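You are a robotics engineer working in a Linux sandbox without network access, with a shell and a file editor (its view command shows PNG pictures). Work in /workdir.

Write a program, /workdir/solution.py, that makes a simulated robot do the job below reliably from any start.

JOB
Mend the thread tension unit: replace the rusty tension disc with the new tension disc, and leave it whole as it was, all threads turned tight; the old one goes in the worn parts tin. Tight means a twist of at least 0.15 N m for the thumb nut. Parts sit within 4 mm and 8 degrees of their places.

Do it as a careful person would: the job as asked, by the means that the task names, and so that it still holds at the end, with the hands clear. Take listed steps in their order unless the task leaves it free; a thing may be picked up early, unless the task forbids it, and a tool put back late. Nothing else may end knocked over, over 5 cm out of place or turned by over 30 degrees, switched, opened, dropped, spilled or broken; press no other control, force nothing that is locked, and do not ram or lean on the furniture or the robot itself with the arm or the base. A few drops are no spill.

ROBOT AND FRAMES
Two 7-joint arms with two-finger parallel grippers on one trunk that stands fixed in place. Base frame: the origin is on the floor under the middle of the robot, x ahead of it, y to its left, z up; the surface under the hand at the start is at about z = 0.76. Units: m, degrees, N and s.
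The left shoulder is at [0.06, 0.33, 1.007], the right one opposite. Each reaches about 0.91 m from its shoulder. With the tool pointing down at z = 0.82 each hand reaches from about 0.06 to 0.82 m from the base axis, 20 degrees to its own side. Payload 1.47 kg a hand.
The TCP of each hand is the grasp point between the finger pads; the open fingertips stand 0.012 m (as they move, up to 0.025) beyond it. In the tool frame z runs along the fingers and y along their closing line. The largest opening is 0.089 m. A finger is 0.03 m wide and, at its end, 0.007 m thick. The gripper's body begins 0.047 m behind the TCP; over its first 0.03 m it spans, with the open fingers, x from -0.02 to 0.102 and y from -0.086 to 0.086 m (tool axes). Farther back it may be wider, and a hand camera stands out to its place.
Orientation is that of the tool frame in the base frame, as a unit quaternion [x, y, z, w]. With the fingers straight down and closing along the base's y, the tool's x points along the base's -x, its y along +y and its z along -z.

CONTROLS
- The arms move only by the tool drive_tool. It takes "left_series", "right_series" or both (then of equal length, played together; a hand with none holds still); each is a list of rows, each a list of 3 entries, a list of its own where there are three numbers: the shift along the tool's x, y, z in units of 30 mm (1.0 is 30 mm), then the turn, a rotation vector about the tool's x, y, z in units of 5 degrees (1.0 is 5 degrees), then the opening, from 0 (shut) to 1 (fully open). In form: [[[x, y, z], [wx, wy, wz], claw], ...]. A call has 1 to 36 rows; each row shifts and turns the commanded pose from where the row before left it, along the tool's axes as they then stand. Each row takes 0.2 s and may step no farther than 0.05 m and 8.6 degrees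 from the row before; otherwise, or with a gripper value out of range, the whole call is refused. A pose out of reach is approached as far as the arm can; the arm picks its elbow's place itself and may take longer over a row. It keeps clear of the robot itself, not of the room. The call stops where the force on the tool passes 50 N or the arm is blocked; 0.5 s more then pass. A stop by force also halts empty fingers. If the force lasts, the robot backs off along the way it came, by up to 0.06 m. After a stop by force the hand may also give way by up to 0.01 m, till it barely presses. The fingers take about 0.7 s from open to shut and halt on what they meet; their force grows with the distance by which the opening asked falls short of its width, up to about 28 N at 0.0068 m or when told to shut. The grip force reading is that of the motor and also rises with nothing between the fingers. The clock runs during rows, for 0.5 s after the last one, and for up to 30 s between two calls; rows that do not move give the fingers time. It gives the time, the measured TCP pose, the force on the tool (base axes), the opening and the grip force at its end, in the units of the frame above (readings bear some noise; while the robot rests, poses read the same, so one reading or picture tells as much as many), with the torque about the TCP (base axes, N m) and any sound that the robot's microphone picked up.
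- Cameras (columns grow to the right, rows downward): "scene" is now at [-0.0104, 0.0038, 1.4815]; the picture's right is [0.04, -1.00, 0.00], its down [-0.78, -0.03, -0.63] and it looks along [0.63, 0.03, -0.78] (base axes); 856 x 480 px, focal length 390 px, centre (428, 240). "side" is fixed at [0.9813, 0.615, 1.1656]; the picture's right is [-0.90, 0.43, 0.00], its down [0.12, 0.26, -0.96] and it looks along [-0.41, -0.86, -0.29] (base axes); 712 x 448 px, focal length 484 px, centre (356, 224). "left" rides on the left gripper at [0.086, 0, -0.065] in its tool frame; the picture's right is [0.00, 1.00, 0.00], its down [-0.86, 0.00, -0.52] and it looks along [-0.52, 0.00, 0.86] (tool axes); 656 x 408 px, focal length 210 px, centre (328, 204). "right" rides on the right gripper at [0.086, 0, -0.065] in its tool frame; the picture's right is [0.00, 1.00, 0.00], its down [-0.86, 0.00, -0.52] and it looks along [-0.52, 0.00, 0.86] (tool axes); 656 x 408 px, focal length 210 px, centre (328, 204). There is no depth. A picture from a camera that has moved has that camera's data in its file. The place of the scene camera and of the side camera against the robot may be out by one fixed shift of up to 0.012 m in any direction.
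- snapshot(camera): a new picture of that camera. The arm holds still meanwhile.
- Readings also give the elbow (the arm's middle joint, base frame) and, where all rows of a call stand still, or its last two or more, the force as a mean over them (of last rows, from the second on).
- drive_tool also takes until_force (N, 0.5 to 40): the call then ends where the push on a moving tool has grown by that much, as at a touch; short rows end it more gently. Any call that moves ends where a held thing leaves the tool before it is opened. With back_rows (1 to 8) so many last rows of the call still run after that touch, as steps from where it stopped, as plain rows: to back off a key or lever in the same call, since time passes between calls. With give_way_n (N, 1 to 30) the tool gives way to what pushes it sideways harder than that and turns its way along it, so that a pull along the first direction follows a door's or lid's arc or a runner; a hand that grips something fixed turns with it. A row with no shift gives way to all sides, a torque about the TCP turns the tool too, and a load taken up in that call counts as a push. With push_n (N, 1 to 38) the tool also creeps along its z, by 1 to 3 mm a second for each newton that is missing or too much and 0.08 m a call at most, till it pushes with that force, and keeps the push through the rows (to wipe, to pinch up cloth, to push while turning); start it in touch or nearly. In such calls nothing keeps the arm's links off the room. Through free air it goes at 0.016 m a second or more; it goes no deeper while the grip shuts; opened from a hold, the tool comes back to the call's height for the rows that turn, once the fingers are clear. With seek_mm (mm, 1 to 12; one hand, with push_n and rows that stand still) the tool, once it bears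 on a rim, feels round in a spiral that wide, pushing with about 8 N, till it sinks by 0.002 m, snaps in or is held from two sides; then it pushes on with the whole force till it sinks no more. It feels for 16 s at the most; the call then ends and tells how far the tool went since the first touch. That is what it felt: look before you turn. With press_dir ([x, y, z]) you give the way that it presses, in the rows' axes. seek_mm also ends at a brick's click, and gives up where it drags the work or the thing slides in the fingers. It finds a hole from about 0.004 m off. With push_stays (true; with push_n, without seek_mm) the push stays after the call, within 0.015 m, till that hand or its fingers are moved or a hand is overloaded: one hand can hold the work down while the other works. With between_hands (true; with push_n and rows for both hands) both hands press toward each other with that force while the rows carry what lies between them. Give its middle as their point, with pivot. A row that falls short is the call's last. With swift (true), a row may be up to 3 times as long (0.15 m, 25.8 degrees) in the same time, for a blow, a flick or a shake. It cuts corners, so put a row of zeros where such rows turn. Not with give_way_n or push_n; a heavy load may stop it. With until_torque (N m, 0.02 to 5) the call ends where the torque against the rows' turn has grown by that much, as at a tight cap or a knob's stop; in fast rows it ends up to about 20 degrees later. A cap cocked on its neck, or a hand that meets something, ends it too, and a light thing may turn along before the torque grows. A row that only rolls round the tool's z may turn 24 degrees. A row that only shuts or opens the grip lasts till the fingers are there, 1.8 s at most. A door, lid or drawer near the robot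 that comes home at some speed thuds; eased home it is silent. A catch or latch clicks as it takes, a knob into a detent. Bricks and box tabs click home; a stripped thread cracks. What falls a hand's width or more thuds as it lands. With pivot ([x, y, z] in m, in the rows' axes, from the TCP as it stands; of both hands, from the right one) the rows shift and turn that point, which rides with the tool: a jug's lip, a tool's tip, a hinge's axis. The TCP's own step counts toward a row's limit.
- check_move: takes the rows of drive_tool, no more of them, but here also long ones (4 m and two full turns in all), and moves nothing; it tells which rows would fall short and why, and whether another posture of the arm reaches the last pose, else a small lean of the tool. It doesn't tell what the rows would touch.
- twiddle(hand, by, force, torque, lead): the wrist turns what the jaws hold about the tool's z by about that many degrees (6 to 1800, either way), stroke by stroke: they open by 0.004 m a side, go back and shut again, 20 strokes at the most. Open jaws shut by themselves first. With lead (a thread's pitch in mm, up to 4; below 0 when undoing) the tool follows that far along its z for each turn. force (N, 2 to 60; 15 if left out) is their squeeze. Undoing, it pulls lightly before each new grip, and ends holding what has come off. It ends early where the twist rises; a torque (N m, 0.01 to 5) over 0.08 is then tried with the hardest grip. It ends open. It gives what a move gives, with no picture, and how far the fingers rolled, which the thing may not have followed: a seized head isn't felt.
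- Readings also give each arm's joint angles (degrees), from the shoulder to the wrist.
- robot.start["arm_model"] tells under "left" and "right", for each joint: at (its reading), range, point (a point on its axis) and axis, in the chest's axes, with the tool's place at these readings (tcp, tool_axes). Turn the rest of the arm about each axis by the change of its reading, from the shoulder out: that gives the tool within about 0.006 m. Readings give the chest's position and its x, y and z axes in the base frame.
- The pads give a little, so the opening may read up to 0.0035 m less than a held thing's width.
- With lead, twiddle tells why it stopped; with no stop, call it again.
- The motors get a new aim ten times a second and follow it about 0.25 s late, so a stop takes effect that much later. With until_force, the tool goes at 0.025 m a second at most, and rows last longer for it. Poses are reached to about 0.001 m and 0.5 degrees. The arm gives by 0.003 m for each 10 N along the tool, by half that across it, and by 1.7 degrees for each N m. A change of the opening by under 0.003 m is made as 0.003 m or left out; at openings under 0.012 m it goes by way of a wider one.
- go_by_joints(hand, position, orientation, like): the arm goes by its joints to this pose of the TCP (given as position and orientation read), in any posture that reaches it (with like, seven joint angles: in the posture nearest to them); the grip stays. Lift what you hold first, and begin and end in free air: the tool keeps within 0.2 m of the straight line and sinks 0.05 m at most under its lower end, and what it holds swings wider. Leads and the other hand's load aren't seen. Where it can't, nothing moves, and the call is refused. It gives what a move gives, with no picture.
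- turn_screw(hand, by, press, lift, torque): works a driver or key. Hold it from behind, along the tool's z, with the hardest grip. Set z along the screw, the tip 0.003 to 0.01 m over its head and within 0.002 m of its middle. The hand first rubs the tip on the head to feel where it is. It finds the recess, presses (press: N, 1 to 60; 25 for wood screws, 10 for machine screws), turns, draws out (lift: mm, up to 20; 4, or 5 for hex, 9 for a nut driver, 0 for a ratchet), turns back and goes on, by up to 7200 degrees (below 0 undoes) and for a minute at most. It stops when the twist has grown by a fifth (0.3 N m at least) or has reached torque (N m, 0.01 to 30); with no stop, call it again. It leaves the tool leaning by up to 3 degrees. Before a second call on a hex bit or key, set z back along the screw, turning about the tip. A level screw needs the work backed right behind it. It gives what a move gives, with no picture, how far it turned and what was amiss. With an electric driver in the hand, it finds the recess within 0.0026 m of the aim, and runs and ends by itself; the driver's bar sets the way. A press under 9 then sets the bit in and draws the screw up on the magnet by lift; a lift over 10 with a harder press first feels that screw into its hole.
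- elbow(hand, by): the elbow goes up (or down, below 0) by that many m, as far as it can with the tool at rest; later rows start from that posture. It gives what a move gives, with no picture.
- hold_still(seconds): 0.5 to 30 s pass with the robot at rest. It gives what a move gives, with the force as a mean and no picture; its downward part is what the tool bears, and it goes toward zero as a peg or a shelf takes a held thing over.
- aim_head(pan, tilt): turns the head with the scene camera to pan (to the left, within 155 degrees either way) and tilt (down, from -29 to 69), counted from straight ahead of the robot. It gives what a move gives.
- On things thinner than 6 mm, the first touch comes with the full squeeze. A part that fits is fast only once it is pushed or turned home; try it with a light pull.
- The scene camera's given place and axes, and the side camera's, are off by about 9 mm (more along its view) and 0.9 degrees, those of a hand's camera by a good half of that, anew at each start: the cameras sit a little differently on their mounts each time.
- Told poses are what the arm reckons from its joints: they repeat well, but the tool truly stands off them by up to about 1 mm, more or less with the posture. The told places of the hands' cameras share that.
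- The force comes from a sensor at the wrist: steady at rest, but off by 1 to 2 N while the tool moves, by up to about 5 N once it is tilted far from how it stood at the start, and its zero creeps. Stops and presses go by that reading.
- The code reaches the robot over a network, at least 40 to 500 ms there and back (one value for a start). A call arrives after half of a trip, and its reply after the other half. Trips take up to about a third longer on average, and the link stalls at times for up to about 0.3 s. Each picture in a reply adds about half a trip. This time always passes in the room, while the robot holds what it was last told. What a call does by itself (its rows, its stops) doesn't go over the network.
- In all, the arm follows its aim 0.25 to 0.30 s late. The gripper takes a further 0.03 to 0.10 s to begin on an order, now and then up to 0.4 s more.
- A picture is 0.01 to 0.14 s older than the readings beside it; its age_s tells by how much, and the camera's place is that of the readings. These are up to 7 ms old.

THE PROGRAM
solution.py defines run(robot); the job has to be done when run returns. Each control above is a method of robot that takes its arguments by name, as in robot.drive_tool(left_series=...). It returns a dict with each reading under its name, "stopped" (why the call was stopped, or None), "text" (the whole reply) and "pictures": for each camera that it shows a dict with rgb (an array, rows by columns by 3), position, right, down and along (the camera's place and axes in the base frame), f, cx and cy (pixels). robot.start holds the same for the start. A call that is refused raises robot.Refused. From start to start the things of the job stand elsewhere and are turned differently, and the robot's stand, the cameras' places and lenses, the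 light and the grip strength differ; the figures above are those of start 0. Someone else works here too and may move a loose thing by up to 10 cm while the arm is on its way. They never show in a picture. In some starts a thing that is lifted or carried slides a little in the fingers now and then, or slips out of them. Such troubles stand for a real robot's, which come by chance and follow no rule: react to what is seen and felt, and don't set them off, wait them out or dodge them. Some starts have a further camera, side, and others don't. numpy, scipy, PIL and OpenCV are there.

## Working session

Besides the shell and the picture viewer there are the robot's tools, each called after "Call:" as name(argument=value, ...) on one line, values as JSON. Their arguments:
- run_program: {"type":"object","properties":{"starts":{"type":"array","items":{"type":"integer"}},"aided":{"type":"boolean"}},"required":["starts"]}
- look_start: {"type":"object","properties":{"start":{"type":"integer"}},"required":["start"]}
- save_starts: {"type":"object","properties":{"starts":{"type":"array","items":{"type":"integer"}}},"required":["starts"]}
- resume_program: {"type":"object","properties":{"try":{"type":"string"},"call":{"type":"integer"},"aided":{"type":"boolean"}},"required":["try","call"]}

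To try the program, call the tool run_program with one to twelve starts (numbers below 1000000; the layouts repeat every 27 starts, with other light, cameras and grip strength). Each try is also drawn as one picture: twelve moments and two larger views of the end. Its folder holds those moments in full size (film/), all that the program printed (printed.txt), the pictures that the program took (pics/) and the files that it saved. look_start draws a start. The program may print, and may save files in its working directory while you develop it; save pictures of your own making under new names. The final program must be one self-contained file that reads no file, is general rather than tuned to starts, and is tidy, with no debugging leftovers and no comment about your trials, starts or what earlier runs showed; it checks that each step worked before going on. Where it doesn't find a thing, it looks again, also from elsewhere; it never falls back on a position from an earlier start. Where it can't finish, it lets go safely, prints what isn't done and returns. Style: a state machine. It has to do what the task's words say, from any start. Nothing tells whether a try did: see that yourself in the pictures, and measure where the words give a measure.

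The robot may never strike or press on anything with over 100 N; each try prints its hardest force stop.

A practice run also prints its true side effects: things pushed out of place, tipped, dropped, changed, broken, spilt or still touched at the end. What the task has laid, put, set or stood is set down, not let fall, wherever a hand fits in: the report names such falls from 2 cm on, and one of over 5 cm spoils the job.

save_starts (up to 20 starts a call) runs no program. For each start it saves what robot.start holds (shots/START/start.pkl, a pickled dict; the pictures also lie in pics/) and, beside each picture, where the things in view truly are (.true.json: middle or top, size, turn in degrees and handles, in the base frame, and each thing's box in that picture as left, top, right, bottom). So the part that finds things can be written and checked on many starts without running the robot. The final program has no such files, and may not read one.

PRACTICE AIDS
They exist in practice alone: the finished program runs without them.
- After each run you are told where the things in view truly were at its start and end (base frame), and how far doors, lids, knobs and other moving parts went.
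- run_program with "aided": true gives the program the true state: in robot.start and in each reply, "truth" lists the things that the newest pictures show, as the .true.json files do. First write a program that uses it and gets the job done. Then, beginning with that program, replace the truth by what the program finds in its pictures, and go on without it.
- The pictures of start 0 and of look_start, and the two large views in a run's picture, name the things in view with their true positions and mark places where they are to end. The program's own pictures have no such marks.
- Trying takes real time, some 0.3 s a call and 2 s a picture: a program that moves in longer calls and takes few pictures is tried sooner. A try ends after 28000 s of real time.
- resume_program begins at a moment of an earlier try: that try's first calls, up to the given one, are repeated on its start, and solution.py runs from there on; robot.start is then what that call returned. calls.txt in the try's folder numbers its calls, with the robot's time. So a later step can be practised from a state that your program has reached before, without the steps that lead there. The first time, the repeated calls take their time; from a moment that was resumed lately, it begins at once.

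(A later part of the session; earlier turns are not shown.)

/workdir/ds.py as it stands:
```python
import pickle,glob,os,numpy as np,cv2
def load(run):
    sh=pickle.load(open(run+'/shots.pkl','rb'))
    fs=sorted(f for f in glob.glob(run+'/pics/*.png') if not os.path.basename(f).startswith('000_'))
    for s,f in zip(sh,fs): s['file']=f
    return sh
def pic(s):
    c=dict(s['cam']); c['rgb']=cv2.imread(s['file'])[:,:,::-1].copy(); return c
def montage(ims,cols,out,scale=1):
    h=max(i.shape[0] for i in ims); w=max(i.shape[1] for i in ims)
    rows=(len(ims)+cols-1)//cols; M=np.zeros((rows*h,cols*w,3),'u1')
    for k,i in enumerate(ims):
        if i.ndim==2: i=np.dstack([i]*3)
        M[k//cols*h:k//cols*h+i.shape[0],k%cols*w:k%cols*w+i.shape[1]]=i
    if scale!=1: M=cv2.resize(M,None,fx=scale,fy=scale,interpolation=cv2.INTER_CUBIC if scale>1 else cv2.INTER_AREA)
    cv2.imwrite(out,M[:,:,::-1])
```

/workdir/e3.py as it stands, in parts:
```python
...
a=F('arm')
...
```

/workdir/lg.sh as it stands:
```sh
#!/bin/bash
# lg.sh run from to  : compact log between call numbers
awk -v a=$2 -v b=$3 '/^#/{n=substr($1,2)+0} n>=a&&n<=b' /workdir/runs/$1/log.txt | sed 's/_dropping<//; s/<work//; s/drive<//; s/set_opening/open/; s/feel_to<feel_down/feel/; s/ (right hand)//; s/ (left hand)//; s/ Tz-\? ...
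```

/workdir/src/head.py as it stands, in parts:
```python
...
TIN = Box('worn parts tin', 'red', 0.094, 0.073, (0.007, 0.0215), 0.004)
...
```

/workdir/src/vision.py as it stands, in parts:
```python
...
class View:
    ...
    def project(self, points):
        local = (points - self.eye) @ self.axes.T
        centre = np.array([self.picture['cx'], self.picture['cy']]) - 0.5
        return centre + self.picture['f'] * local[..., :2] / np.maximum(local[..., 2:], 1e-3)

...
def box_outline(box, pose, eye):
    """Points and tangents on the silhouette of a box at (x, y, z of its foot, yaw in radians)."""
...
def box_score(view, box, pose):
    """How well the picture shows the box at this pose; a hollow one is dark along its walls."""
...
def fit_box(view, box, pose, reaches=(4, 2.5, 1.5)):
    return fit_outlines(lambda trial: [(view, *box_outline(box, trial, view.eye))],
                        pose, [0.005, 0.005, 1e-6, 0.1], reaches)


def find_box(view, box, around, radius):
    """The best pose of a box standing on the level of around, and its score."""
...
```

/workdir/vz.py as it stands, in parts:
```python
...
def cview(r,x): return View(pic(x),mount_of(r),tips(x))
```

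Call:
run_program(starts=[30,41,50,53,43,48,27,28,29,31,32,33], aided=true)

```text
start 30: the program ran to its end; ended at 1115 s after 697 calls; force stops 0; side effects: none; picture: runs/022_start30/film.png
truly, at the start (base frame, m): tension block middle [0.627, 0.043, 0.796], turned -92.0 degrees; new tension disc middle [0.715, -0.219, 0.764], turned 14.0 degrees; brass pressure disc middle [0.627, 0.043, 0.803], turned -92.0 degrees; tension spring middle [0.627, 0.043, 0.812], turned -92.0 degrees; thumb nut middle [0.627, 0.043, 0.83], turned -92.0 degrees; rusty tension disc middle [0.627, 0.043, 0.795], turned -92.0 degrees; worn parts tin top [0.792, -0.068, 0.764], turned 39.0 degrees
truly, at the end (base frame, m): tension block middle [0.627, 0.043, 0.796], turned -93.0 degrees; new tension disc middle [0.715, -0.219, 0.764], turned 14.0 degrees; brass pressure disc middle [0.621, -0.161, 0.764], turned -89.0 degrees; tension spring middle [0.684, -0.119, 0.77], turned -90.0 degrees; thumb nut middle [0.62, -0.076, 0.767], turned -52.0 degrees; rusty tension disc middle [0.684, -0.199, 0.768], turned 178.0 degrees; worn parts tin top [0.792, -0.068, 0.764], turned 39.0 degrees; stitch length dial middle [0.944, -0.249, 0.978], turned to -20.0 degrees (shut -60.0, open 60.0); worn parts tin middle [0.792, -0.068, 0.771], turned 39.0 degrees; stitch pattern dial middle [0.944, -0.249, 0.895], turned to -60.0 degrees (shut -60.0, open 60.0); power switch middle [0.905, -0.239, 0.796], slid to 0.0 (shut 0.0, open 0.022); speed slider middle [0.945, -0.1, 0.983], slid to 0.0 (shut 0.0, open 0.04); bobbin winder lever middle [0.987, -0.208, 1.043], slid to -0.0 (shut 0.0, open 0.02); bobbin winder shaft middle [0.995, -0.26, 1.039], turned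 to 0.0 degrees (shut 0.0, open 360.0); felt patch middle [0.87, -0.415, 0.761], turned -85.0 degrees; felt offcut middle [0.762, 0.056, 0.765], turned 50.0 degrees
truly, parts that move: stitch length dial turns from -60 (shut) to 60 (open) degrees: -20 at the start, -20 to -20 on the way, -20 at the end; stitch pattern dial turns from -60 (shut) to 60 (open) degrees: -60 at the start, -60 to -60 on the way, -60 at the end; reverse button slides from 0 (shut) to 3 (open) mm: -0 at the start, -0 to -0 on the way, -0 at the end; start stop button slides from 0 (shut) to 3 (open) mm: -0 at the start, -0 to -0 on the way, -0 at the end; bobbin cover slides from 0 (shut) to 34 (open) mm: 0 at the start, 0 to 0 on the way, 0 at the end; speed slider slides from 0 (shut) to 40 (open) mm: 0 at the start, 0 to 0 on the way, 0 at the end; presser foot lever turns from 0 (shut) to 55 (open) degrees: -0 at the start, -0 to -0 on the way, -0 at the end; accessory drawer slides from 0 (shut) to 65 (open) mm: 0 at the start, 0 to 0 on the way, 0 at the end
DISCARD: the tin does not stay in its place
DISCARD: the tin does not stay in its place
DISCARD: the tin does not stay in its place
DISCARD: the tin does not stay in its place
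DISCARD: the tin does not stay in its place
DISCARD: the tin does not stay in its place
DISCARD: the tin does not stay in its place
DISCARD: the tin does not stay in its place
DISCARD: the tin does not stay in its place
DISCARD: the tin does not stay in its place
DISCARD: the tin does not stay in its place
DISCARD: the tin does not stay in its place
DISCARD: the tin does not stay in its place
DISCARD: the tin does not stay in its place
DISCARD: the tin does not stay in its place
DISCARD: the tin does not stay in its place
DISCARD: the tin does not stay in its place
DISCARD: the tin does not stay in its place
DISCARD: the tin does not stay in its place
DISCARD: the tin does not stay in its place
DISCARD: the tin does not stay in its place
DISCARD: the tin does not stay in its place
DISCARD: the tin does not stay in its place
DISCARD: the tin does not stay in its place
DISCARD: the tin does not stay in its place
DISCARD: the tin does not stay in its place
DISCARD: the tin does not stay in its place
DISCARD: the tin does not stay in its place
DISCARD: the tin does not stay in its place
DISCARD: the tin does not stay in its place
DISCARD: the tin does not stay in its place
DISCARD: the tin does not stay in its place
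DISCARD: the tin does not stay in its place
DISCARD: the tin does not stay in its place
DISCARD: the tin does not stay in its place
Stopped: too many steps have failed. Not done: put the rusty disc in the tin, fit the new disc, fit the pressure disc, fit the spring, fit the thumb nut, tighten the thumb nut.

start 41: the program ran to its end; ended at 495 s after 241 calls; force stops 0; side effects: none; picture: runs/022_start41/film.png
truly, at the start (base frame, m): tension block middle [0.629, -0.172, 0.796], turned -137.0 degrees; new tension disc middle [0.754, -0.08, 0.764], turned 116.0 degrees; brass pressure disc middle [0.629, -0.172, 0.803], turned -137.0 degrees; tension spring middle [0.629, -0.172, 0.812], turned -137.0 degrees; thumb nut middle [0.629, -0.172, 0.83], turned -137.0 degrees; rusty tension disc middle [0.629, -0.172, 0.795], turned -137.0 degrees; worn parts tin top [0.559, -0.008, 0.764], turned -77.0 degrees; worn parts tin middle [0.559, -0.008, 0.771], turned -77.0 degrees; felt offcut middle [0.688, 0.09, 0.765], turned -20.0 degrees; scrap tray middle [0.7, 0.09, 0.775], turned -90.0 degrees; felt offcut middle [0.712, 0.056, 0.765], turned 50.0 degrees; felt offcut middle [0.715, 0.124, 0.765], turned -90.0 degrees
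truly, at the end (base frame, m): tension block middle [0.629, -0.172, 0.796], turned -138.0 degrees; new tension disc middle [0.629, -0.171, 0.795], turned 79.0 degrees; brass pressure disc middle [0.629, -0.171, 0.803], turned -132.0 degrees; tension spring middle [0.629, -0.171, 0.812], turned -174.0 degrees; thumb nut middle [0.629, -0.172, 0.83], turned -127.0 degrees; rusty tension disc middle [0.56, -0.007, 0.768], turned -100.0 degrees; worn parts tin top [0.559, -0.008, 0.764], turned -77.0 degrees; worn parts tin middle [0.559, -0.008, 0.771], turned -77.0 degrees; stitch length dial middle [0.894, -0.249, 0.978], turned to -20.0 degrees (shut -60.0, open 60.0); speed slider middle [0.895, -0.1, 0.983], slid to 0.0 (shut 0.0, open 0.04); stitch pattern dial middle [0.894, -0.249, 0.895], turned to -60.0 degrees (shut -60.0, open 60.0); power switch middle [0.855, -0.239, 0.796], slid to 0.0 (shut 0.0, open 0.022); felt offcut middle [0.712, 0.056, 0.765], turned 50.0 degrees; felt offcut middle [0.688, 0.09, 0.765], turned -20.0 degrees; scrap tray middle [0.7, 0.09, 0.775], turned -90.0 degrees; bobbin winder lever middle [0.937, -0.208, 1.043], slid to -0.0 (shut 0.0, open 0.02)
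truly, parts that move: stitch length dial turns from -60 (shut) to 60 (open) degrees: -20 at the start, -20 to -20 on the way, -20 at the end; stitch pattern dial turns from -60 (shut) to 60 (open) degrees: -60 at the start, -60 to -60 on the way, -60 at the end; bobbin winder shaft turns from 0 (shut) to 360 (open) degrees: 0 at the start, 0 to 0 on the way, 0 at the end; bobbin winder lever slides from 0 (shut) to 20 (open) mm: -0 at the start, -0 to -0 on the way, -0 at the end; handwheel turns from 0 (shut) to 360 (open) degrees: -0 at the start, -0 to -0 on the way, -0 at the end; power switch slides from 0 (shut) to 22 (open) mm: 0 at the start, 0 to 0 on the way, 0 at the end; speed slider slides from 0 (shut) to 40 (open) mm: 0 at the start, 0 to 0 on the way, 0 at the end; accessory drawer slides from 0 (shut) to 65 (open) mm: 0 at the start, 0 to 0 on the way, 0 at the end
PUT_ASIDE: the spring is not in the fingers
FIT: the thumb nut has not caught its thread
The tension unit is mended.

start 50: the program ran to its end; ended at 370 s after 191 calls; force stops 0; side effects: none; picture: runs/022_start50/film.png
truly, at the start (base frame, m): tension block middle [0.654, -0.054, 0.796], turned -160.0 degrees; new tension disc middle [0.697, -0.259, 0.764], turned -132.0 degrees; brass pressure disc middle [0.654, -0.054, 0.803], turned -160.0 degrees; tension spring middle [0.654, -0.054, 0.812], turned -160.0 degrees; thumb nut middle [0.654, -0.054, 0.83], turned -160.0 degrees; rusty tension disc middle [0.654, -0.054, 0.795], turned -160.0 degrees; worn parts tin top [0.622, 0.111, 0.764], turned -53.0 degrees; worn parts tin middle [0.622, 0.111, 0.771], turned -53.0 degrees
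truly, at the end (base frame, m): tension block middle [0.653, -0.054, 0.796], turned -159.0 degrees; new tension disc middle [0.653, -0.054, 0.795], turned -129.0 degrees; brass pressure disc middle [0.652, -0.054, 0.803], turned -159.0 degrees; tension spring middle [0.651, -0.055, 0.812], turned -159.0 degrees; thumb nut middle [0.653, -0.054, 0.83], turned -157.0 degrees; rusty tension disc middle [0.621, 0.111, 0.768], turned 105.0 degrees; worn parts tin top [0.622, 0.111, 0.764], turned -53.0 degrees; worn parts tin middle [0.622, 0.111, 0.771], turned -53.0 degrees; felt offcut middle [0.762, 0.056, 0.765], turned 50.0 degrees; felt offcut middle [0.738, 0.09, 0.765], turned -20.0 degrees; scrap tray middle [0.75, 0.09, 0.775], turned -90.0 degrees; felt offcut middle [0.765, 0.124, 0.765], turned -90.0 degrees; speed slider middle [0.945, -0.1, 0.983], slid to 0.0 (shut 0.0, open 0.04); reverse button middle [0.95, 0.017, 0.978], slid to -0.0 (shut 0.0, open 0.003); stitch length dial middle [0.944, -0.249, 0.978], turned to -20.0 degrees (shut -60.0, open 60.0); start stop button middle [0.95, 0.017, 0.942], slid to -0.0 (shut 0.0, open 0.003)
truly, parts that move: stitch length dial turns from -60 (shut) to 60 (open) degrees: -20 at the start, -20 to -20 on the way, -20 at the end; stitch pattern dial turns from -60 (shut) to 60 (open) degrees: -60 at the start, -60 to -60 on the way, -60 at the end; speed slider slides from 0 (shut) to 40 (open) mm: 0 at the start, 0 to 0 on the way, 0 at the end; reverse button slides from 0 (shut) to 3 (open) mm: -0 at the start, -0 to -0 on the way, -0 at the end; start stop button slides from 0 (shut) to 3 (open) mm: -0 at the start, -0 to -0 on the way, -0 at the end; bobbin cover slides from 0 (shut) to 34 (open) mm: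 0 at the start, 0 to 0 on the way, 0 at the end; accessory drawer slides from 0 (shut) to 65 (open) mm: 0 at the start, 0 to 0 on the way, 0 at the end; power switch slides from 0 (shut) to 22 (open) mm: 0 at the start, 0 to 0 on the way, 0 at the end
The tension unit is mended.

start 53: the program ran to its end; ended at 390 s after 196 calls; force stops 0; side effects: none; picture: runs/022_start53/film.png
truly, at the start (base frame, m): tension block middle [0.655, -0.083, 0.796], turned -112.0 degrees; new tension disc middle [0.546, -0.043, 0.764], turned 161.0 degrees; brass pressure disc middle [0.655, -0.083, 0.803], turned -112.0 degrees; tension spring middle [0.655, -0.083, 0.812], turned -112.0 degrees; thumb nut middle [0.655, -0.083, 0.83], turned -112.0 degrees; rusty tension disc middle [0.655, -0.083, 0.795], turned -112.0 degrees; worn parts tin top [0.597, 0.063, 0.764], turned 2.0 degrees; worn parts tin middle [0.597, 0.063, 0.771], turned 2.0 degrees; felt offcut middle [0.688, 0.19, 0.765], turned -20.0 degrees; scrap tray middle [0.7, 0.19, 0.775], turned -90.0 degrees; felt offcut middle [0.712, 0.156, 0.765], turned 50.0 degrees; felt offcut middle [0.715, 0.224, 0.765], turned -90.0 degrees
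truly, at the end (base frame, m): tension block middle [0.655, -0.083, 0.796], turned -113.0 degrees; new tension disc middle [0.655, -0.083, 0.795], turned -14.0 degrees; brass pressure disc middle [0.655, -0.083, 0.803], turned -108.0 degrees; tension spring middle [0.656, -0.082, 0.812], turned -115.0 degrees; thumb nut middle [0.655, -0.083, 0.83], turned -88.0 degrees; rusty tension disc middle [0.598, 0.062, 0.768], turned 32.0 degrees; worn parts tin top [0.597, 0.063, 0.764], turned 2.0 degrees; worn parts tin middle [0.597, 0.063, 0.771], turned 2.0 degrees; stitch length dial middle [0.894, -0.149, 0.978], turned to -20.0 degrees (shut -60.0, open 60.0); stitch pattern dial middle [0.894, -0.149, 0.895], turned to -60.0 degrees (shut -60.0, open 60.0); speed slider middle [0.895, 0.0, 0.983], slid to 0.0 (shut 0.0, open 0.04); power switch middle [0.855, -0.139, 0.796], slid to 0.0 (shut 0.0, open 0.022); bobbin winder lever middle [0.937, -0.108, 1.043], slid to -0.0 (shut 0.0, open 0.02); bobbin winder shaft middle [0.945, -0.16, 1.039], turned to 0.0 degrees (shut 0.0, open 360.0); felt offcut middle [0.712, 0.156, 0.765], turned 50.0 degrees; felt patch middle [0.82, -0.315, 0.761], turned -85.0 degrees
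truly, parts that move: stitch length dial turns from -60 (shut) to 60 (open) degrees: -20 at the start, -20 to -20 on the way, -20 at the end; stitch pattern dial turns from -60 (shut) to 60 (open) degrees: -60 at the start, -60 to -60 on the way, -60 at the end; bobbin winder shaft turns from 0 (shut) to 360 (open) degrees: 0 at the start, 0 to 0 on the way, 0 at the end; handwheel turns from 0 (shut) to 360 (open) degrees: -0 at the start, -0 to -0 on the way, -0 at the end; bobbin winder lever slides from 0 (shut) to 20 (open) mm: -0 at the start, -0 to -0 on the way, -0 at the end; speed slider slides from 0 (shut) to 40 (open) mm: 0 at the start, 0 to 0 on the way, 0 at the end; power switch slides from 0 (shut) to 22 (open) mm: 0 at the start, 0 to 0 on the way, 0 at the end; accessory drawer slides from 0 (shut) to 65 (open) mm: 0 at the start, 0 to 0 on the way, 0 at the end
The tension unit is mended.

start 43: the program ran to its end; ended at 393 s after 191 calls; force stops 0; side effects: none; picture: runs/022_start43/film.png
truly, at the start (base frame, m): tension block middle [0.73, -0.165, 0.796], turned -76.0 degrees; new tension disc middle [0.622, -0.297, 0.764], turned 152.0 degrees; brass pressure disc middle [0.73, -0.165, 0.803], turned -76.0 degrees; tension spring middle [0.73, -0.165, 0.812], turned -76.0 degrees; thumb nut middle [0.73, -0.165, 0.83], turned -76.0 degrees; rusty tension disc middle [0.73, -0.165, 0.795], turned -76.0 degrees; worn parts tin top [0.594, 0.036, 0.764], turned -89.0 degrees; worn parts tin middle [0.594, 0.036, 0.771], turned -89.0 degrees
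truly, at the end (base frame, m): tension block middle [0.729, -0.166, 0.796], turned -75.0 degrees; new tension disc middle [0.729, -0.167, 0.795], turned 135.0 degrees; brass pressure disc middle [0.729, -0.166, 0.803], turned -77.0 degrees; tension spring middle [0.729, -0.165, 0.812], turned -68.0 degrees; thumb nut middle [0.729, -0.166, 0.83], turned -65.0 degrees; rusty tension disc middle [0.594, 0.035, 0.768], turned -37.0 degrees; worn parts tin top [0.594, 0.036, 0.764], turned -89.0 degrees; speed slider middle [0.945, -0.15, 0.983], slid to 0.0 (shut 0.0, open 0.04); worn parts tin middle [0.594, 0.036, 0.771], turned -89.0 degrees; stitch length dial middle [0.944, -0.299, 0.978], turned to -20.0 degrees (shut -60.0, open 60.0); felt offcut middle [0.762, 0.006, 0.765], turned 50.0 degrees; felt offcut middle [0.738, 0.04, 0.765], turned -20.0 degrees; scrap tray middle [0.75, 0.04, 0.775], turned -90.0 degrees; power switch middle [0.905, -0.289, 0.796], slid to 0.0 (shut 0.0, open 0.022); reverse button middle [0.95, -0.033, 0.978], slid to -0.0 (shut 0.0, open 0.003); start stop button middle [0.95, -0.033, 0.942], slid to -0.0 (shut 0.0, open 0.003)
truly, parts that move: stitch length dial turns from -60 (shut) to 60 (open) degrees: -20 at the start, -20 to -20 on the way, -20 at the end; stitch pattern dial turns from -60 (shut) to 60 (open) degrees: -60 at the start, -60 to -60 on the way, -60 at the end; bobbin winder lever slides from 0 (shut) to 20 (open) mm: -0 at the start, -0 to -0 on the way, -0 at the end; speed slider slides from 0 (shut) to 40 (open) mm: 0 at the start, 0 to 0 on the way, 0 at the end; bobbin winder shaft turns from 0 (shut) to 360 (open) degrees: 0 at the start, 0 to 0 on the way, 0 at the end; power switch slides from 0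 (shut) to 22 (open) mm: 0 at the start, 0 to 0 on the way, 0 at the end; reverse button slides from 0 (shut) to 3 (open) mm: -0 at the start, -0 to -0 on the way, -0 at the end; accessory drawer slides from 0 (shut) to 65 (open) mm: 0 at the start, 0 to 0 on the way, 0 at the end
The tension unit is mended.

start 48: the program ran to its end; ended at 411 s after 217 calls; force stops 0; side effects: none; picture: runs/022_start48/film.png
truly, at the start (base frame, m): tension block middle [0.619, -0.069, 0.796], turned -147.0 degrees; new tension disc middle [0.505, -0.105, 0.764], turned 25.0 degrees; brass pressure disc middle [0.619, -0.069, 0.803], turned -147.0 degrees; tension spring middle [0.619, -0.069, 0.812], turned -147.0 degrees; thumb nut middle [0.619, -0.069, 0.83], turned -147.0 degrees; rusty tension disc middle [0.619, -0.069, 0.795], turned -147.0 degrees; worn parts tin top [0.455, 0.097, 0.764], turned 3.0 degrees; worn parts tin middle [0.455, 0.097, 0.771], turned 3.0 degrees; felt offcut middle [0.588, 0.14, 0.765], turned -20.0 degrees; scrap tray middle [0.6, 0.14, 0.775], turned -90.0 degrees; felt offcut middle [0.612, 0.106, 0.765], turned 50.0 degrees; felt offcut middle [0.615, 0.174, 0.765], turned -90.0 degrees; reverse button middle [0.8, 0.067, 0.978], slid to -0.0 (shut 0.0, open 0.003); start stop button middle [0.8, 0.067, 0.942], slid to -0.0 (shut 0.0, open 0.003); bobbin cover middle [0.773, 0.06, 0.829], slid to 0.0 (shut 0.0, open 0.034); speed slider middle [0.795, -0.05, 0.983], slid to 0.0 (shut 0.0, open 0.04)
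truly, at the end (base frame, m): tension block middle [0.618, -0.072, 0.796], turned -148.0 degrees; new tension disc middle [0.617, -0.071, 0.795], turned -133.0 degrees; brass pressure disc middle [0.618, -0.072, 0.803], turned -131.0 degrees; tension spring middle [0.618, -0.073, 0.812], turned -149.0 degrees; thumb nut middle [0.618, -0.072, 0.83], turned -96.0 degrees; rusty tension disc middle [0.455, 0.095, 0.768], turned 0.0 degrees; worn parts tin top [0.455, 0.097, 0.764], turned 3.0 degrees; speed slider middle [0.795, -0.05, 0.983], slid to 0.0 (shut 0.0, open 0.04); stitch length dial middle [0.794, -0.199, 0.978], turned to -20.0 degrees (shut -60.0, open 60.0); stitch pattern dial middle [0.794, -0.199, 0.895], turned to -60.0 degrees (shut -60.0, open 60.0); bobbin winder lever middle [0.837, -0.158, 1.043], slid to -0.0 (shut 0.0, open 0.02); worn parts tin middle [0.455, 0.097, 0.771], turned 3.0 degrees; power switch middle [0.755, -0.189, 0.796], slid to 0.0 (shut 0.0, open 0.022); reverse button middle [0.8, 0.067, 0.978], slid to -0.0 (shut 0.0, open 0.003); felt offcut middle [0.612, 0.106, 0.765], turned 50.0 degrees; bobbin winder shaft middle [0.845, -0.21, 1.039], turned to 0.0 degrees (shut 0.0, open 360.0)
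truly, parts that move: reverse button slides from 0 (shut) to 3 (open) mm: -0 at the start, -0 to -0 on the way, -0 at the end; start stop button slides from 0 (shut) to 3 (open) mm: -0 at the start, -0 to -0 on the way, -0 at the end; bobbin cover slides from 0 (shut) to 34 (open) mm: 0 at the start, 0 to 0 on the way, 0 at the end; speed slider slides from 0 (shut) to 40 (open) mm: 0 at the start, 0 to 0 on the way, 0 at the end; stitch length dial turns from -60 (shut) to 60 (open) degrees: -20 at the start, -20 to -20 on the way, -20 at the end; bobbin winder shaft turns from 0 (shut) to 360 (open) degrees: 0 at the start, 0 to 0 on the way, 0 at the end; handwheel turns from 0 (shut) to 360 (open) degrees: -0 at the start, -0 to -0 on the way, -0 at the end; stitch pattern dial turns from -60 (shut) to 60 (open) degrees: -60 at the start, -60 to -60 on the way, -60 at the end
GRASP: the pressure disc is not in the fingers
The tension unit is mended.

start 27: the program ran to its end; ended at 528 s after 232 calls; force stops 0; side effects: none; picture: runs/022_start27/film.png
truly, at the start (base frame, m): tension block middle [0.588, -0.108, 0.796], turned -106.0 degrees; new tension disc middle [0.687, -0.087, 0.764], turned -167.0 degrees; brass pressure disc middle [0.588, -0.108, 0.803], turned -106.0 degrees; tension spring middle [0.588, -0.108, 0.812], turned -106.0 degrees; thumb nut middle [0.588, -0.108, 0.83], turned -106.0 degrees; rusty tension disc middle [0.588, -0.108, 0.795], turned -106.0 degrees; worn parts tin top [0.524, 0.05, 0.764], turned -59.0 degrees; worn parts tin middle [0.524, 0.05, 0.771], turned -59.0 degrees; felt offcut middle [0.638, 0.09, 0.765], turned -20.0 degrees; scrap tray middle [0.65, 0.09, 0.775], turned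 -90.0 degrees; felt offcut middle [0.665, 0.124, 0.765], turned -90.0 degrees; felt offcut middle [0.662, 0.056, 0.765], turned 50.0 degrees
truly, at the end (base frame, m): tension block middle [0.586, -0.109, 0.796], turned -113.0 degrees; new tension disc middle [0.586, -0.109, 0.795], turned 177.0 degrees; brass pressure disc middle [0.586, -0.109, 0.803], turned -111.0 degrees; tension spring middle [0.586, -0.107, 0.812], turned 125.0 degrees; thumb nut middle [0.586, -0.109, 0.83], turned -69.0 degrees; rusty tension disc middle [0.524, 0.051, 0.768], turned 158.0 degrees; worn parts tin top [0.524, 0.05, 0.764], turned -59.0 degrees; worn parts tin middle [0.524, 0.05, 0.771], turned -59.0 degrees; felt offcut middle [0.662, 0.056, 0.765], turned 50.0 degrees; speed slider middle [0.845, -0.1, 0.983], slid to 0.0 (shut 0.0, open 0.04); felt offcut middle [0.638, 0.09, 0.765], turned -20.0 degrees; stitch length dial middle [0.844, -0.249, 0.978], turned to -20.0 degrees (shut -60.0, open 60.0); scrap tray middle [0.65, 0.09, 0.775], turned -90.0 degrees; stitch pattern dial middle [0.844, -0.249, 0.895], turned to -60.0 degrees (shut -60.0, open 60.0); power switch middle [0.805, -0.239, 0.796], slid to 0.0 (shut 0.0, open 0.022); reverse button middle [0.85, 0.017, 0.978], slid to -0.0 (shut 0.0, open 0.003)
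truly, parts that move: stitch length dial turns from -60 (shut) to 60 (open) degrees: -20 at the start, -20 to -20 on the way, -20 at the end; bobbin winder shaft turns from 0 (shut) to 360 (open) degrees: 0 at the start, 0 to 0 on the way, 0 at the end; stitch pattern dial turns from -60 (shut) to 60 (open) degrees: -60 at the start, -60 to -60 on the way, -60 at the end; bobbin winder lever slides from 0 (shut) to 20 (open) mm: -0 at the start, -0 to -0 on the way, -0 at the end; handwheel turns from 0 (shut) to 360 (open) degrees: -0 at the start, -0 to -0 on the way, -0 at the end; speed slider slides from 0 (shut) to 40 (open) mm: 0 at the start, 0 to 0 on the way, 0 at the end; reverse button slides from 0 (shut) to 3 (open) mm: -0 at the start, -0 to -0 on the way, -0 at the end; start stop button slides from 0 (shut) to 3 (open) mm: -0 at the start, -0 to -0 on the way, -0 at the end
PUT_ASIDE: the spring is not in the fingers
The tension unit is mended.

start 28: the program ran to its end; ended at 399 s after 206 calls; force stops 0; side effects: none; picture: runs/022_start28/film.png
truly, at the start (base frame, m): tension block middle [0.644, -0.074, 0.796], turned -134.0 degrees; new tension disc middle [0.538, -0.223, 0.764], turned -114.0 degrees; brass pressure disc middle [0.644, -0.074, 0.803], turned -134.0 degrees; tension spring middle [0.644, -0.074, 0.812], turned -134.0 degrees; thumb nut middle [0.644, -0.074, 0.83], turned -134.0 degrees; rusty tension disc middle [0.644, -0.074, 0.795], turned -134.0 degrees; worn parts tin top [0.506, 0.06, 0.764], turned -77.0 degrees; worn parts tin middle [0.506, 0.06, 0.771], turned -77.0 degrees; stitch length dial middle [0.844, -0.249, 0.978], turned to -20.0 degrees (shut -60.0, open 60.0);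 stitch pattern dial middle [0.844, -0.249, 0.895], turned to -60.0 degrees (shut -60.0, open 60.0); power switch middle [0.805, -0.239, 0.796], slid to 0.0 (shut 0.0, open 0.022); felt offcut middle [0.638, 0.09, 0.765], turned -20.0 degrees; speed slider middle [0.845, -0.1, 0.983], slid to 0.0 (shut 0.0, open 0.04); scrap tray middle [0.65, 0.09, 0.775], turned -90.0 degrees; felt offcut middle [0.665, 0.124, 0.765], turned -90.0 degrees; bobbin winder lever middle [0.887, -0.208, 1.043], slid to -0.0 (shut 0.0, open 0.02)
truly, at the end (base frame, m): tension block middle [0.642, -0.081, 0.796], turned -136.0 degrees; new tension disc middle [0.642, -0.081, 0.795], turned -137.0 degrees; brass pressure disc middle [0.642, -0.081, 0.803], turned -138.0 degrees; tension spring middle [0.641, -0.079, 0.812], turned -139.0 degrees; thumb nut middle [0.642, -0.081, 0.83], turned -73.0 degrees; rusty tension disc middle [0.507, 0.061, 0.768], turned -93.0 degrees; worn parts tin top [0.506, 0.06, 0.764], turned -77.0 degrees; worn parts tin middle [0.506, 0.06, 0.771], turned -77.0 degrees; speed slider middle [0.845, -0.1, 0.983], slid to 0.0 (shut 0.0, open 0.04); felt offcut middle [0.662, 0.056, 0.765], turned 50.0 degrees; stitch length dial middle [0.844, -0.249, 0.978], turned to -20.0 degrees (shut -60.0, open 60.0); felt offcut middle [0.638, 0.09, 0.765], turned -20.0 degrees; scrap tray middle [0.65, 0.09, 0.775], turned -90.0 degrees; reverse button middle [0.85, 0.017, 0.978], slid to -0.0 (shut 0.0, open 0.003); stitch pattern dial middle [0.844, -0.249, 0.895], turned to -60.0 degrees (shut -60.0, open 60.0); start stop button middle [0.85, 0.017, 0.942], slid to -0.0 (shut 0.0, open 0.003)
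truly, parts that move: stitch length dial turns from -60 (shut) to 60 (open) degrees: -20 at the start, -20 to -20 on the way, -20 at the end; stitch pattern dial turns from -60 (shut) to 60 (open) degrees: -60 at the start, -60 to -60 on the way, -60 at the end; power switch slides from 0 (shut) to 22 (open) mm: 0 at the start, 0 to 0 on the way, 0 at the end; speed slider slides from 0 (shut) to 40 (open) mm: 0 at the start, 0 to 0 on the way, 0 at the end; bobbin winder lever slides from 0 (shut) to 20 (open) mm: -0 at the start, -0 to -0 on the way, -0 at the end; bobbin winder shaft turns from 0 (shut) to 360 (open) degrees: 0 at the start, 0 to 0 on the way, 0 at the end; handwheel turns from 0 (shut) to 360 (open) degrees: -0 at the start, -0 to -0 on the way, -0 at the end; reverse button slides from 0 (shut) to 3 (open) mm: -0 at the start, -0 to -0 on the way, -0 at the end
GRASP: the pressure disc is not in the fingers
The tension unit is mended.

start 29: the program ran to its end; ended at 384 s after 187 calls; force stops 0; side effects: none; picture: runs/022_start29/film.png
truly, at the start (base frame, m): tension block middle [0.713, -0.123, 0.796], turned -127.0 degrees; new tension disc middle [0.601, -0.213, 0.764], turned 129.0 degrees; brass pressure disc middle [0.713, -0.123, 0.803], turned -127.0 degrees; tension spring middle [0.713, -0.123, 0.812], turned -127.0 degrees; thumb nut middle [0.713, -0.123, 0.83], turned -127.0 degrees; rusty tension disc middle [0.713, -0.123, 0.795], turned -127.0 degrees; worn parts tin top [0.583, -0.013, 0.764], turned 67.0 degrees; worn parts tin middle [0.583, -0.013, 0.771], turned 67.0 degrees; stitch length dial middle [0.894, -0.199, 0.978], turned to -20.0 degrees (shut -60.0, open 60.0); felt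 patch middle [0.82, -0.365, 0.761], turned -85.0 degrees; stitch pattern dial middle [0.894, -0.199, 0.895], turned to -60.0 degrees (shut -60.0, open 60.0); power switch middle [0.855, -0.189, 0.796], slid to 0.0 (shut 0.0, open 0.022)
truly, at the end (base frame, m): tension block middle [0.712, -0.124, 0.796], turned -127.0 degrees; new tension disc middle [0.712, -0.124, 0.795], turned 114.0 degrees; brass pressure disc middle [0.712, -0.123, 0.803], turned -135.0 degrees; tension spring middle [0.711, -0.123, 0.812], turned -123.0 degrees; thumb nut middle [0.712, -0.124, 0.83], turned -86.0 degrees; rusty tension disc middle [0.583, -0.013, 0.768], turned -113.0 degrees; worn parts tin top [0.583, -0.013, 0.764], turned 67.0 degrees; worn parts tin middle [0.583, -0.013, 0.771], turned 67.0 degrees; stitch length dial middle [0.894, -0.199, 0.978], turned to -20.0 degrees (shut -60.0, open 60.0); speed slider middle [0.895, -0.05, 0.983], slid to 0.0 (shut 0.0, open 0.04); stitch pattern dial middle [0.894, -0.199, 0.895], turned to -60.0 degrees (shut -60.0, open 60.0); power switch middle [0.855, -0.189, 0.796], slid to 0.0 (shut 0.0, open 0.022); bobbin winder lever middle [0.937, -0.158, 1.043], slid to -0.0 (shut 0.0, open 0.02); bobbin winder shaft middle [0.945, -0.21, 1.039], turned to 0.0 degrees (shut 0.0, open 360.0); presser foot lever middle [0.92, 0.012, 0.909], turned to -0.0 degrees (shut 0.0, open 55.0); reverse button middle [0.9, 0.067, 0.978], slid to -0.0 (shut 0.0, open 0.003)
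truly, parts that move: stitch length dial turns from -60 (shut) to 60 (open) degrees: -20 at the start, -20 to -20 on the way, -20 at the end; stitch pattern dial turns from -60 (shut) to 60 (open) degrees: -60 at the start, -60 to -60 on the way, -60 at the end; power switch slides from 0 (shut) to 22 (open) mm: 0 at the start, 0 to 0 on the way, 0 at the end; bobbin winder shaft turns from 0 (shut) to 360 (open) degrees: 0 at the start, 0 to 0 on the way, 0 at the end; handwheel turns from 0 (shut) to 360 (open) degrees: -0 at the start, -0 to -0 on the way, -0 at the end; bobbin winder lever slides from 0 (shut) to 20 (open) mm: -0 at the start, -0 to -0 on the way, -0 at the end; speed slider slides from 0 (shut) to 40 (open) mm: 0 at the start, 0 to 0 on the way, 0 at the end; presser foot lever turns from 0 (shut) to 55 (open) degrees: -0 at the start, -0 to -0 on the way, -0 at the end
The tension unit is mended.

start 31: the program ran to its end; ended at 368 s after 198 calls; force stops 0; side effects: none; picture: runs/022_start31/film.png
truly, at the start (base frame, m): tension block middle [0.71, 0.08, 0.796], turned -96.0 degrees; new tension disc middle [0.593, 0.071, 0.764], turned -24.0 degrees; brass pressure disc middle [0.71, 0.08, 0.803], turned -96.0 degrees; tension spring middle [0.71, 0.08, 0.812], turned -96.0 degrees; thumb nut middle [0.71, 0.08, 0.83], turned -96.0 degrees; rusty tension disc middle [0.71, 0.08, 0.795], turned -96.0 degrees; worn parts tin top [0.552, 0.184, 0.764], turned -96.0 degrees; worn parts tin middle [0.552, 0.184, 0.771], turned -96.0 degrees; felt offcut middle [0.688, 0.24, 0.765], turned -20.0 degrees; scrap tray middle [0.7, 0.24, 0.775], turned -90.0 degrees; felt offcut middle [0.715, 0.274, 0.765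], turned -90.0 degrees; felt offcut middle [0.712, 0.206, 0.765], turned 50.0 degrees
truly, at the end (base frame, m): tension block middle [0.714, 0.08, 0.796], turned -101.0 degrees; new tension disc middle [0.714, 0.08, 0.795], turned -16.0 degrees; brass pressure disc middle [0.714, 0.08, 0.803], turned -101.0 degrees; tension spring middle [0.713, 0.079, 0.812], turned -95.0 degrees; thumb nut middle [0.714, 0.08, 0.83], turned 128.0 degrees; rusty tension disc middle [0.553, 0.183, 0.768], turned 25.0 degrees; worn parts tin top [0.552, 0.184, 0.764], turned -96.0 degrees; worn parts tin middle [0.552, 0.184, 0.771], turned -96.0 degrees; felt offcut middle [0.712, 0.206, 0.765], turned 50.0 degrees; felt offcut middle [0.688, 0.24, 0.765], turned -20.0 degrees; scrap tray middle [0.7, 0.24, 0.775], turned -90.0 degrees; reverse button middle [0.9, 0.167, 0.978], slid to -0.0 (shut 0.0, open 0.003); speed slider middle [0.895, 0.05, 0.983], slid to 0.0 (shut 0.0, open 0.04); felt offcut middle [0.715, 0.274, 0.765], turned -90.0 degrees; start stop button middle [0.9, 0.167, 0.942], slid to -0.0 (shut 0.0, open 0.003); bobbin cover middle [0.873, 0.16, 0.829], slid to 0.0 (shut 0.0, open 0.034)
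truly, parts that move: reverse button slides from 0 (shut) to 3 (open) mm: -0 at the start, -0 to -0 on the way, -0 at the end; start stop button slides from 0 (shut) to 3 (open) mm: -0 at the start, -0 to -0 on the way, -0 at the end; bobbin cover slides from 0 (shut) to 34 (open) mm: 0 at the start, 0 to 0 on the way, 0 at the end; speed slider slides from 0 (shut) to 40 (open) mm: 0 at the start, 0 to 0 on the way, 0 at the end; presser foot lever turns from 0 (shut) to 55 (open) degrees: -0 at the start, -0 to -0 on the way, -0 at the end; accessory drawer slides from 0 (shut) to 65 (open) mm: 0 at the start, 0 to 0 on the way, 0 at the end; power switch slides from 0 (shut) to 22 (open) mm: 0 at the start, 0 to 0 on the way, 0 at the end; stitch pattern dial turns from -60 (shut) to 60 (open) degrees: -60 at the start, -60 to -60 on the way, -60 at the end
The tension unit is mended.

start 32: the program ran to its end; ended at 374 s after 192 calls; force stops 0; side effects: none; picture: runs/022_start32/film.png
truly, at the start (base frame, m): tension block middle [0.659, -0.157, 0.796], turned -93.0 degrees; new tension disc middle [0.506, -0.048, 0.764], turned -29.0 degrees; brass pressure disc middle [0.659, -0.157, 0.803], turned -93.0 degrees; tension spring middle [0.659, -0.157, 0.812], turned -93.0 degrees; thumb nut middle [0.659, -0.157, 0.83], turned -93.0 degrees; rusty tension disc middle [0.659, -0.157, 0.795], turned -93.0 degrees; worn parts tin top [0.514, 0.085, 0.764], turned -73.0 degrees; worn parts tin middle [0.514, 0.085, 0.771], turned -73.0 degrees; felt offcut middle [0.638, 0.09, 0.765], turned -20.0 degrees; scrap tray middle [0.65, 0.09, 0.775], turned -90.0 degrees; felt offcut middle [0.665, 0.124, 0.765], turned -90.0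 degrees; felt offcut middle [0.662, 0.056, 0.765], turned 50.0 degrees; reverse button middle [0.85, 0.017, 0.978], slid to -0.0 (shut 0.0, open 0.003); start stop button middle [0.85, 0.017, 0.942], slid to -0.0 (shut 0.0, open 0.003); stitch length dial middle [0.844, -0.249, 0.978], turned to -20.0 degrees (shut -60.0, open 60.0); bobbin cover middle [0.823, 0.01, 0.829], slid to 0.0 (shut 0.0, open 0.034)
truly, at the end (base frame, m): tension block middle [0.657, -0.157, 0.796], turned -95.0 degrees; new tension disc middle [0.657, -0.157, 0.795], turned -72.0 degrees; brass pressure disc middle [0.657, -0.157, 0.803], turned -104.0 degrees; tension spring middle [0.657, -0.157, 0.812], turned -98.0 degrees; thumb nut middle [0.657, -0.157, 0.83], turned -44.0 degrees; rusty tension disc middle [0.513, 0.085, 0.768], turned -38.0 degrees; worn parts tin top [0.514, 0.085, 0.764], turned -73.0 degrees; stitch length dial middle [0.844, -0.249, 0.978], turned to -20.0 degrees (shut -60.0, open 60.0); speed slider middle [0.845, -0.1, 0.983], slid to 0.0 (shut 0.0, open 0.04); stitch pattern dial middle [0.844, -0.249, 0.895], turned to -60.0 degrees (shut -60.0, open 60.0); power switch middle [0.805, -0.239, 0.796], slid to 0.0 (shut 0.0, open 0.022); bobbin winder lever middle [0.887, -0.208, 1.043], slid to -0.0 (shut 0.0, open 0.02); bobbin winder shaft middle [0.895, -0.26, 1.039], turned to 0.0 degrees (shut 0.0, open 360.0); felt offcut middle [0.662, 0.056, 0.765], turned 50.0 degrees; worn parts tin middle [0.514, 0.085, 0.771], turned -73.0 degrees; reverse button middle [0.85, 0.017, 0.978], slid to -0.0 (shut 0.0, open 0.003)
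truly, parts that move: reverse button slides from 0 (shut) to 3 (open) mm: -0 at the start, -0 to -0 on the way, -0 at the end; start stop button slides from 0 (shut) to 3 (open) mm: -0 at the start, -0 to -0 on the way, -0 at the end; stitch length dial turns from -60 (shut) to 60 (open) degrees: -20 at the start, -20 to -20 on the way, -20 at the end; bobbin cover slides from 0 (shut) to 34 (open) mm: 0 at the start, 0 to 0 on the way, 0 at the end; bobbin winder shaft turns from 0 (shut) to 360 (open) degrees: 0 at the start, 0 to 0 on the way, 0 at the end; stitch pattern dial turns from -60 (shut) to 60 (open) degrees: -60 at the start, -60 to -60 on the way, -60 at the end; bobbin winder lever slides from 0 (shut) to 20 (open) mm: -0 at the start, -0 to -0 on the way, -0 at the end; handwheel turns from 0 (shut) to 360 (open) degrees: -0 at the start, -0 to -0 on the way, -0 at the end
The tension unit is mended.

start 33: the program ran to its end; ended at 356 s after 194 calls; force stops 0; side effects: none; picture: runs/022_start33/film.png
truly, at the start (base frame, m): tension block middle [0.703, -0.281, 0.796], turned -43.0 degrees; new tension disc middle [0.723, -0.102, 0.764], turned -34.0 degrees; brass pressure disc middle [0.703, -0.281, 0.803], turned -43.0 degrees; tension spring middle [0.703, -0.281, 0.812], turned -43.0 degrees; thumb nut middle [0.703, -0.281, 0.83], turned -43.0 degrees; rusty tension disc middle [0.703, -0.281, 0.795], turned -43.0 degrees; worn parts tin top [0.567, 0.031, 0.764], turned -61.0 degrees; worn parts tin middle [0.567, 0.031, 0.771], turned -61.0 degrees; felt offcut middle [0.688, 0.09, 0.765], turned -20.0 degrees; scrap tray middle [0.7, 0.09, 0.775], turned -90.0 degrees; felt offcut middle [0.712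, 0.056, 0.765], turned 50.0 degrees; felt offcut middle [0.715, 0.124, 0.765], turned -90.0 degrees; reverse button middle [0.9, 0.017, 0.978], slid to -0.0 (shut 0.0, open 0.003)
truly, at the end (base frame, m): tension block middle [0.703, -0.279, 0.796], turned -43.0 degrees; new tension disc middle [0.704, -0.279, 0.795], turned -71.0 degrees; brass pressure disc middle [0.703, -0.279, 0.803], turned -41.0 degrees; tension spring middle [0.703, -0.279, 0.812], turned -42.0 degrees; thumb nut middle [0.703, -0.279, 0.83], turned 31.0 degrees; rusty tension disc middle [0.567, 0.03, 0.768], turned -127.0 degrees; worn parts tin top [0.567, 0.031, 0.764], turned -61.0 degrees; stitch length dial middle [0.894, -0.249, 0.978], turned to -20.0 degrees (shut -60.0, open 60.0); stitch pattern dial middle [0.894, -0.249, 0.895], turned to -60.0 degrees (shut -60.0, open 60.0); power switch middle [0.855, -0.239, 0.796], slid to 0.0 (shut 0.0, open 0.022); bobbin winder shaft middle [0.945, -0.26, 1.039], turned to 0.0 degrees (shut 0.0, open 360.0); bobbin winder lever middle [0.937, -0.208, 1.043], slid to -0.0 (shut 0.0, open 0.02); speed slider middle [0.895, -0.1, 0.983], slid to 0.0 (shut 0.0, open 0.04); felt patch middle [0.82, -0.415, 0.761], turned -85.0 degrees; handwheel middle [0.955, -0.32, 0.975], turned to -0.0 degrees (shut 0.0, open 360.0); worn parts tin middle [0.567, 0.031, 0.771], turned -61.0 degrees
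truly, parts that move: reverse button slides from 0 (shut) to 3 (open) mm: -0 at the start, -0 to -0 on the way, -0 at the end; stitch length dial turns from -60 (shut) to 60 (open) degrees: -20 at the start, -20 to -20 on the way, -20 at the end; stitch pattern dial turns from -60 (shut) to 60 (open) degrees: -60 at the start, -60 to -60 on the way, -60 at the end; bobbin winder shaft turns from 0 (shut) to 360 (open) degrees: 0 at the start, 0 to 0 on the way, 0 at the end; bobbin winder lever slides from 0 (shut) to 20 (open) mm: -0 at the start, -0 to -0 on the way, -0 at the end; handwheel turns from 0 (shut) to 360 (open) degrees: -0 at the start, -0 to -0 on the way, -0 at the end; speed slider slides from 0 (shut) to 40 (open) mm: 0 at the start, 0 to 0 on the way, 0 at the end; power switch slides from 0 (shut) to 22 (open) mm: 0 at the start, 0 to 0 on the way, 0 at the end
The tension unit is mended.
```

```bash
cd /workdir; grep -n "discard" runs/022_start30/log.txt | head -3; ./lg.sh 022_start30 1 4 200; ./lg.sh 022_start30 96 122 200
```

```text
102:#93 snap 15 right look<discard<work 
107:#97 snap 16 right look<discard<work 
112:#101 snap 17 right look<discard<work old[754, -33, 853] y-110 t32
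#1 2s move<park<survey l [359.9, 460.3, 1080.4] ln-0.0,-0.3 yw45 j-132 F[-0.1, -0.2, 0.0] w88.8/0  
#2 5s move<park<survey r [360.3, -460.2, 1080.8] ln0.1,0.3 yw-45 j-123 F[0.1, 0.0, -0.2] w88.8/0  
#3 6s head_views<survey r [360.1, -460.4, 1079.8] ln0.0,0.1 yw-45 j-123 F[0.1, 0.0, 0.2] w88.8/0  
#4 snap 0 scene head_views<survey 
#96 182s move<go<travel<hover r [760.7, -91.2, 873.0] ln10.3,11.8 yw-131 j-38 F[-0.7, 0.6, -0.7] w40.0/27  old[765, -87, 852] y168 t16
#97 snap 16 right look<discard 
   box worn parts tin [ 0.7921 -0.0672  0.76    0.6719] 0.9211174474105641
#98 184s move<go<travel<hover r [701.6, -110.2, 872.4] ln-0.2,0.2 yw-131 j-32 F[0.1, -0.3, -0.9] w40.0/27  old[701, -111, 851] y169 t1
#99 185s move<go<travel<hover r [701.4, -109.6, 872.5] ln0.1,-0.1 yw-42 j-116 F[0.1, -0.4, -0.7] w39.5/27  old[701, -109, 850] y-107
#100 188s move<go<travel<hover r [746.0, -26.3, 872.8] ln22.7,-20.5 yw-42 j-96 F[0.4, -0.8, -0.5] w39.5/27  old[754, -34, 854] y-110 t32
#101 snap 17 right look<discard old[754, -33, 853] y-110 t32
   box worn parts tin [ 0.7805 -0.0688  0.76    2.2455] 0.5891442904663833
#102 190s move<go<travel<hover r [701.1, -109.6, 873.0] ln0.2,-0.1 yw-41 j-116 F[0.1, -0.5, -0.2] w39.5/27  old[701, -109, 851] y-107
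#103 192s move<go<travel<hover r [701.6, -109.4, 872.8] ln0.0,0.0 yw-131 j-32 F[-0.1, -0.6, -0.7] w39.5/27  old[702, -109, 851] y164
#104 194s move<go<travel<hover r [760.8, -90.9, 872.9] ln10.4,11.7 yw-131 j-38 F[-0.3, 0.4, -0.7] w39.5/27  old[765, -86, 852] y162 t16
#105 snap 18 right look<discard 
   box worn parts tin [ 0.7927 -0.068   0.76    0.6588] 0.8790192705802775
#106 196s rest<recover r [760.9, -90.8, 873.2] ln10.4,11.7 yw-131 j-38 F[-0.5, 0.1, -1.0] w39.5/26  
#107 197s move<go<travel<hover r [701.6, -109.4, 872.8] ln-0.1,-0.0 yw-132 j-32 F[0.2, -0.2, -0.5] w39.5/26  old[702, -109, 851] y163
#108 199s move<go<travel<hover r [702.1, -109.8, 873.3] ln0.1,-0.0 yw-42 j-115 F[0.2, -0.7, -0.6] w39.5/27  old[702, -110, 851] y-108
#109 202s move<go<travel<hover r [746.3, -26.0, 872.6] ln22.5,-20.2 yw-42 j-95 F[0.1, -0.4, -1.0] w39.5/27  old[755, -33, 853] y-111 t32
#110 snap 19 right look<discard old[755, -33, 854] y-111 t32
   box worn parts tin [ 0.781  -0.0691  0.76    2.2347] 0.5825473496507025
#111 204s move<go<travel<hover r [701.4, -109.2, 873.5] ln-0.0,-0.1 yw-42 j-115 F[0.0, -0.5, -0.3] w39.2/26  old[701, -109, 851] y-112
#112 206s move<go<travel<hover r [701.8, -109.6, 872.8] ln-0.0,0.1 yw-132 j-32 F[0.0, -0.5, -1.0] w39.2/25  old[702, -109, 851] y158
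#113 208s move<go<travel<hover r [761.6, -91.3, 873.8] ln10.8,11.9 yw-132 j-37 F[-0.7, 0.5, -0.7] w39.2/26  old[766, -87, 853] y158 t16
#114 snap 20 right look<discard old[766, -86, 853] y158 t16
   box worn parts tin [ 0.7925 -0.0681  0.76    0.657 ] 0.8735206727136509
#115 210s move<go<travel<hover r [701.5, -109.8, 873.9] ln0.2,-0.1 yw-132 j-31 F[0.4, -0.4, -0.8] w39.2/26  old[702, -109, 852] y158
#116 212s move<go<travel<hover r [701.7, -109.2, 872.9] ln-0.0,-0.1 yw-43 j-116 F[0.2, -0.2, -0.5] w39.2/26  old[701, -109, 851] y-112
#117 214s move<go<travel<hover r [746.6, -26.2, 873.0] ln22.3,-20.5 yw-42 j-96 F[0.5, -0.3, -1.0] w38.9/25  old[755, -34, 854] y-117 t32
#118 snap 21 right look<discard 
   box worn parts tin [ 0.7812 -0.0692  0.76    2.23  ] 0.5979076141699166
#119 217s move<go<travel<hover r [701.6, -108.9, 873.7] ln0.0,0.0 yw-42 j-116 F[0.7, -0.4, -0.4] w38.9/25  old[701, -109, 851] y-114
#120 218s move<go<travel<hover r [702.0, -108.8, 872.7] ln-0.1,0.2 yw-132 j-31 F[0.2, -0.4, -0.8] w38.9/25  old[702, -108, 850] y156
#121 220s move<go<travel<hover r [762.0, -91.1, 872.8] ln10.6,11.8 yw-132 j-36 F[-0.9, 0.3, -1.0] w38.9/25  old[766, -86, 851] y155 t16
#122 snap 22 right look<discard old[766, -86, 852] y155 t16
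   box worn parts tin [ 0.7928 -0.0681  0.76    0.6579] 0.8876352855785384
```

```bash
cd /workdir && ./lg.sh 022_start30 88 95 200; python3 - <<'E'
from vz import *
r='runs/022_start30'; sh=load(r); ims=[]
for i in (15,16,17):
    v=cview(r,sh[i]); im=v.picture['rgb'].copy()
    p,s=find_box(v,TIN,np.array([0.79,-0.068,0.76]),0.14); print(p,s)
    t=np.array([0.792,-0.068,0.76,np.radians(39)]); f=fit_box(v,TIN,t); print('  true',box_score(v,TIN,t),f,box_score(v,TIN,f))
    for P,c in ((p,(0,255,0)),(t,(255,255,0))):
        for q in v.project(box_outline(TIN,P,v.eye)[0]): cv2.circle(im,tuple(np.round(q).astype(int)),1,c,-1)
    ims.append(im)
ims.append(cv2.resize(pic(sh[0])['rgb'],(656,368)))
montage(ims,2,'/tmp/a.png')
E
```

```text
#88 snap 14 right look<hover_over_stud<take_off 
   box tension block [0.6267 0.0433 0.76   1.5138] 0.8327577111036392
#89 168s feel_to<descend<take_off r [627.0, 43.3, 817.0] ln-0.0,0.4 yw-33 j-109 F[0.3, -0.1, 0.0] w52.1/0  
#90 170s open<take_off r [626.6, 42.9, 816.7] ln-0.0,0.3 yw-33 j-109 F[-0.1, -0.4, -0.2] w40.0/28  old[627, 43, 795] y-93 t1
#91 173s lift<rise<lift_clear<take_off r [626.8, 43.0, 872.8] ln-0.0,0.3 yw-33 j-109 F[-0.1, 0.2, -0.5] w40.0/28  old[627, 43, 851] y-93 t1
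#92 176s move<go<travel<hover r [753.2, -25.0, 873.7] ln23.2,-19.7 yw-40 j-98 F[0.3, 0.1, -0.3] w40.0/27  old[762, -33, 855] y-105 t32
#93 snap 15 right look<discard 
   box worn parts tin [ 0.7801 -0.0683  0.76    2.2504] 0.5455405853079124
#94 178s move<go<travel<hover r [701.0, -107.3, 873.8] ln0.3,0.0 yw-40 j-118 F[0.0, 0.6, -0.4] w40.0/28  old[701, -108, 852] y-100 t1
#95 180s move<go<travel<hover r [703.4, -111.8, 873.0] ln0.2,0.1 yw-131 j-32 F[0.3, -0.2, -0.1] w40.0/28  old[703, -112, 851] y169 t1
[ 0.78013576 -0.06814602  0.76        2.24342984] 0.5398413877821469
  true 0.49026873580339475 [ 0.78978396 -0.06406035  0.76        0.66795363] 0.7288563325383158
[ 0.79273781 -0.06790304  0.76        0.65944556] 0.922274877434735
  true 0.8839629981629928 [ 0.79212666 -0.06719374  0.76        0.67154108] 0.9209851700638247
[ 0.78051284 -0.06881592  0.76        2.24491318] 0.5893869947292557
  true 0.49019922876113897 [ 0.78973602 -0.06408041  0.76        0.66660771] 0.6937703243512604
```

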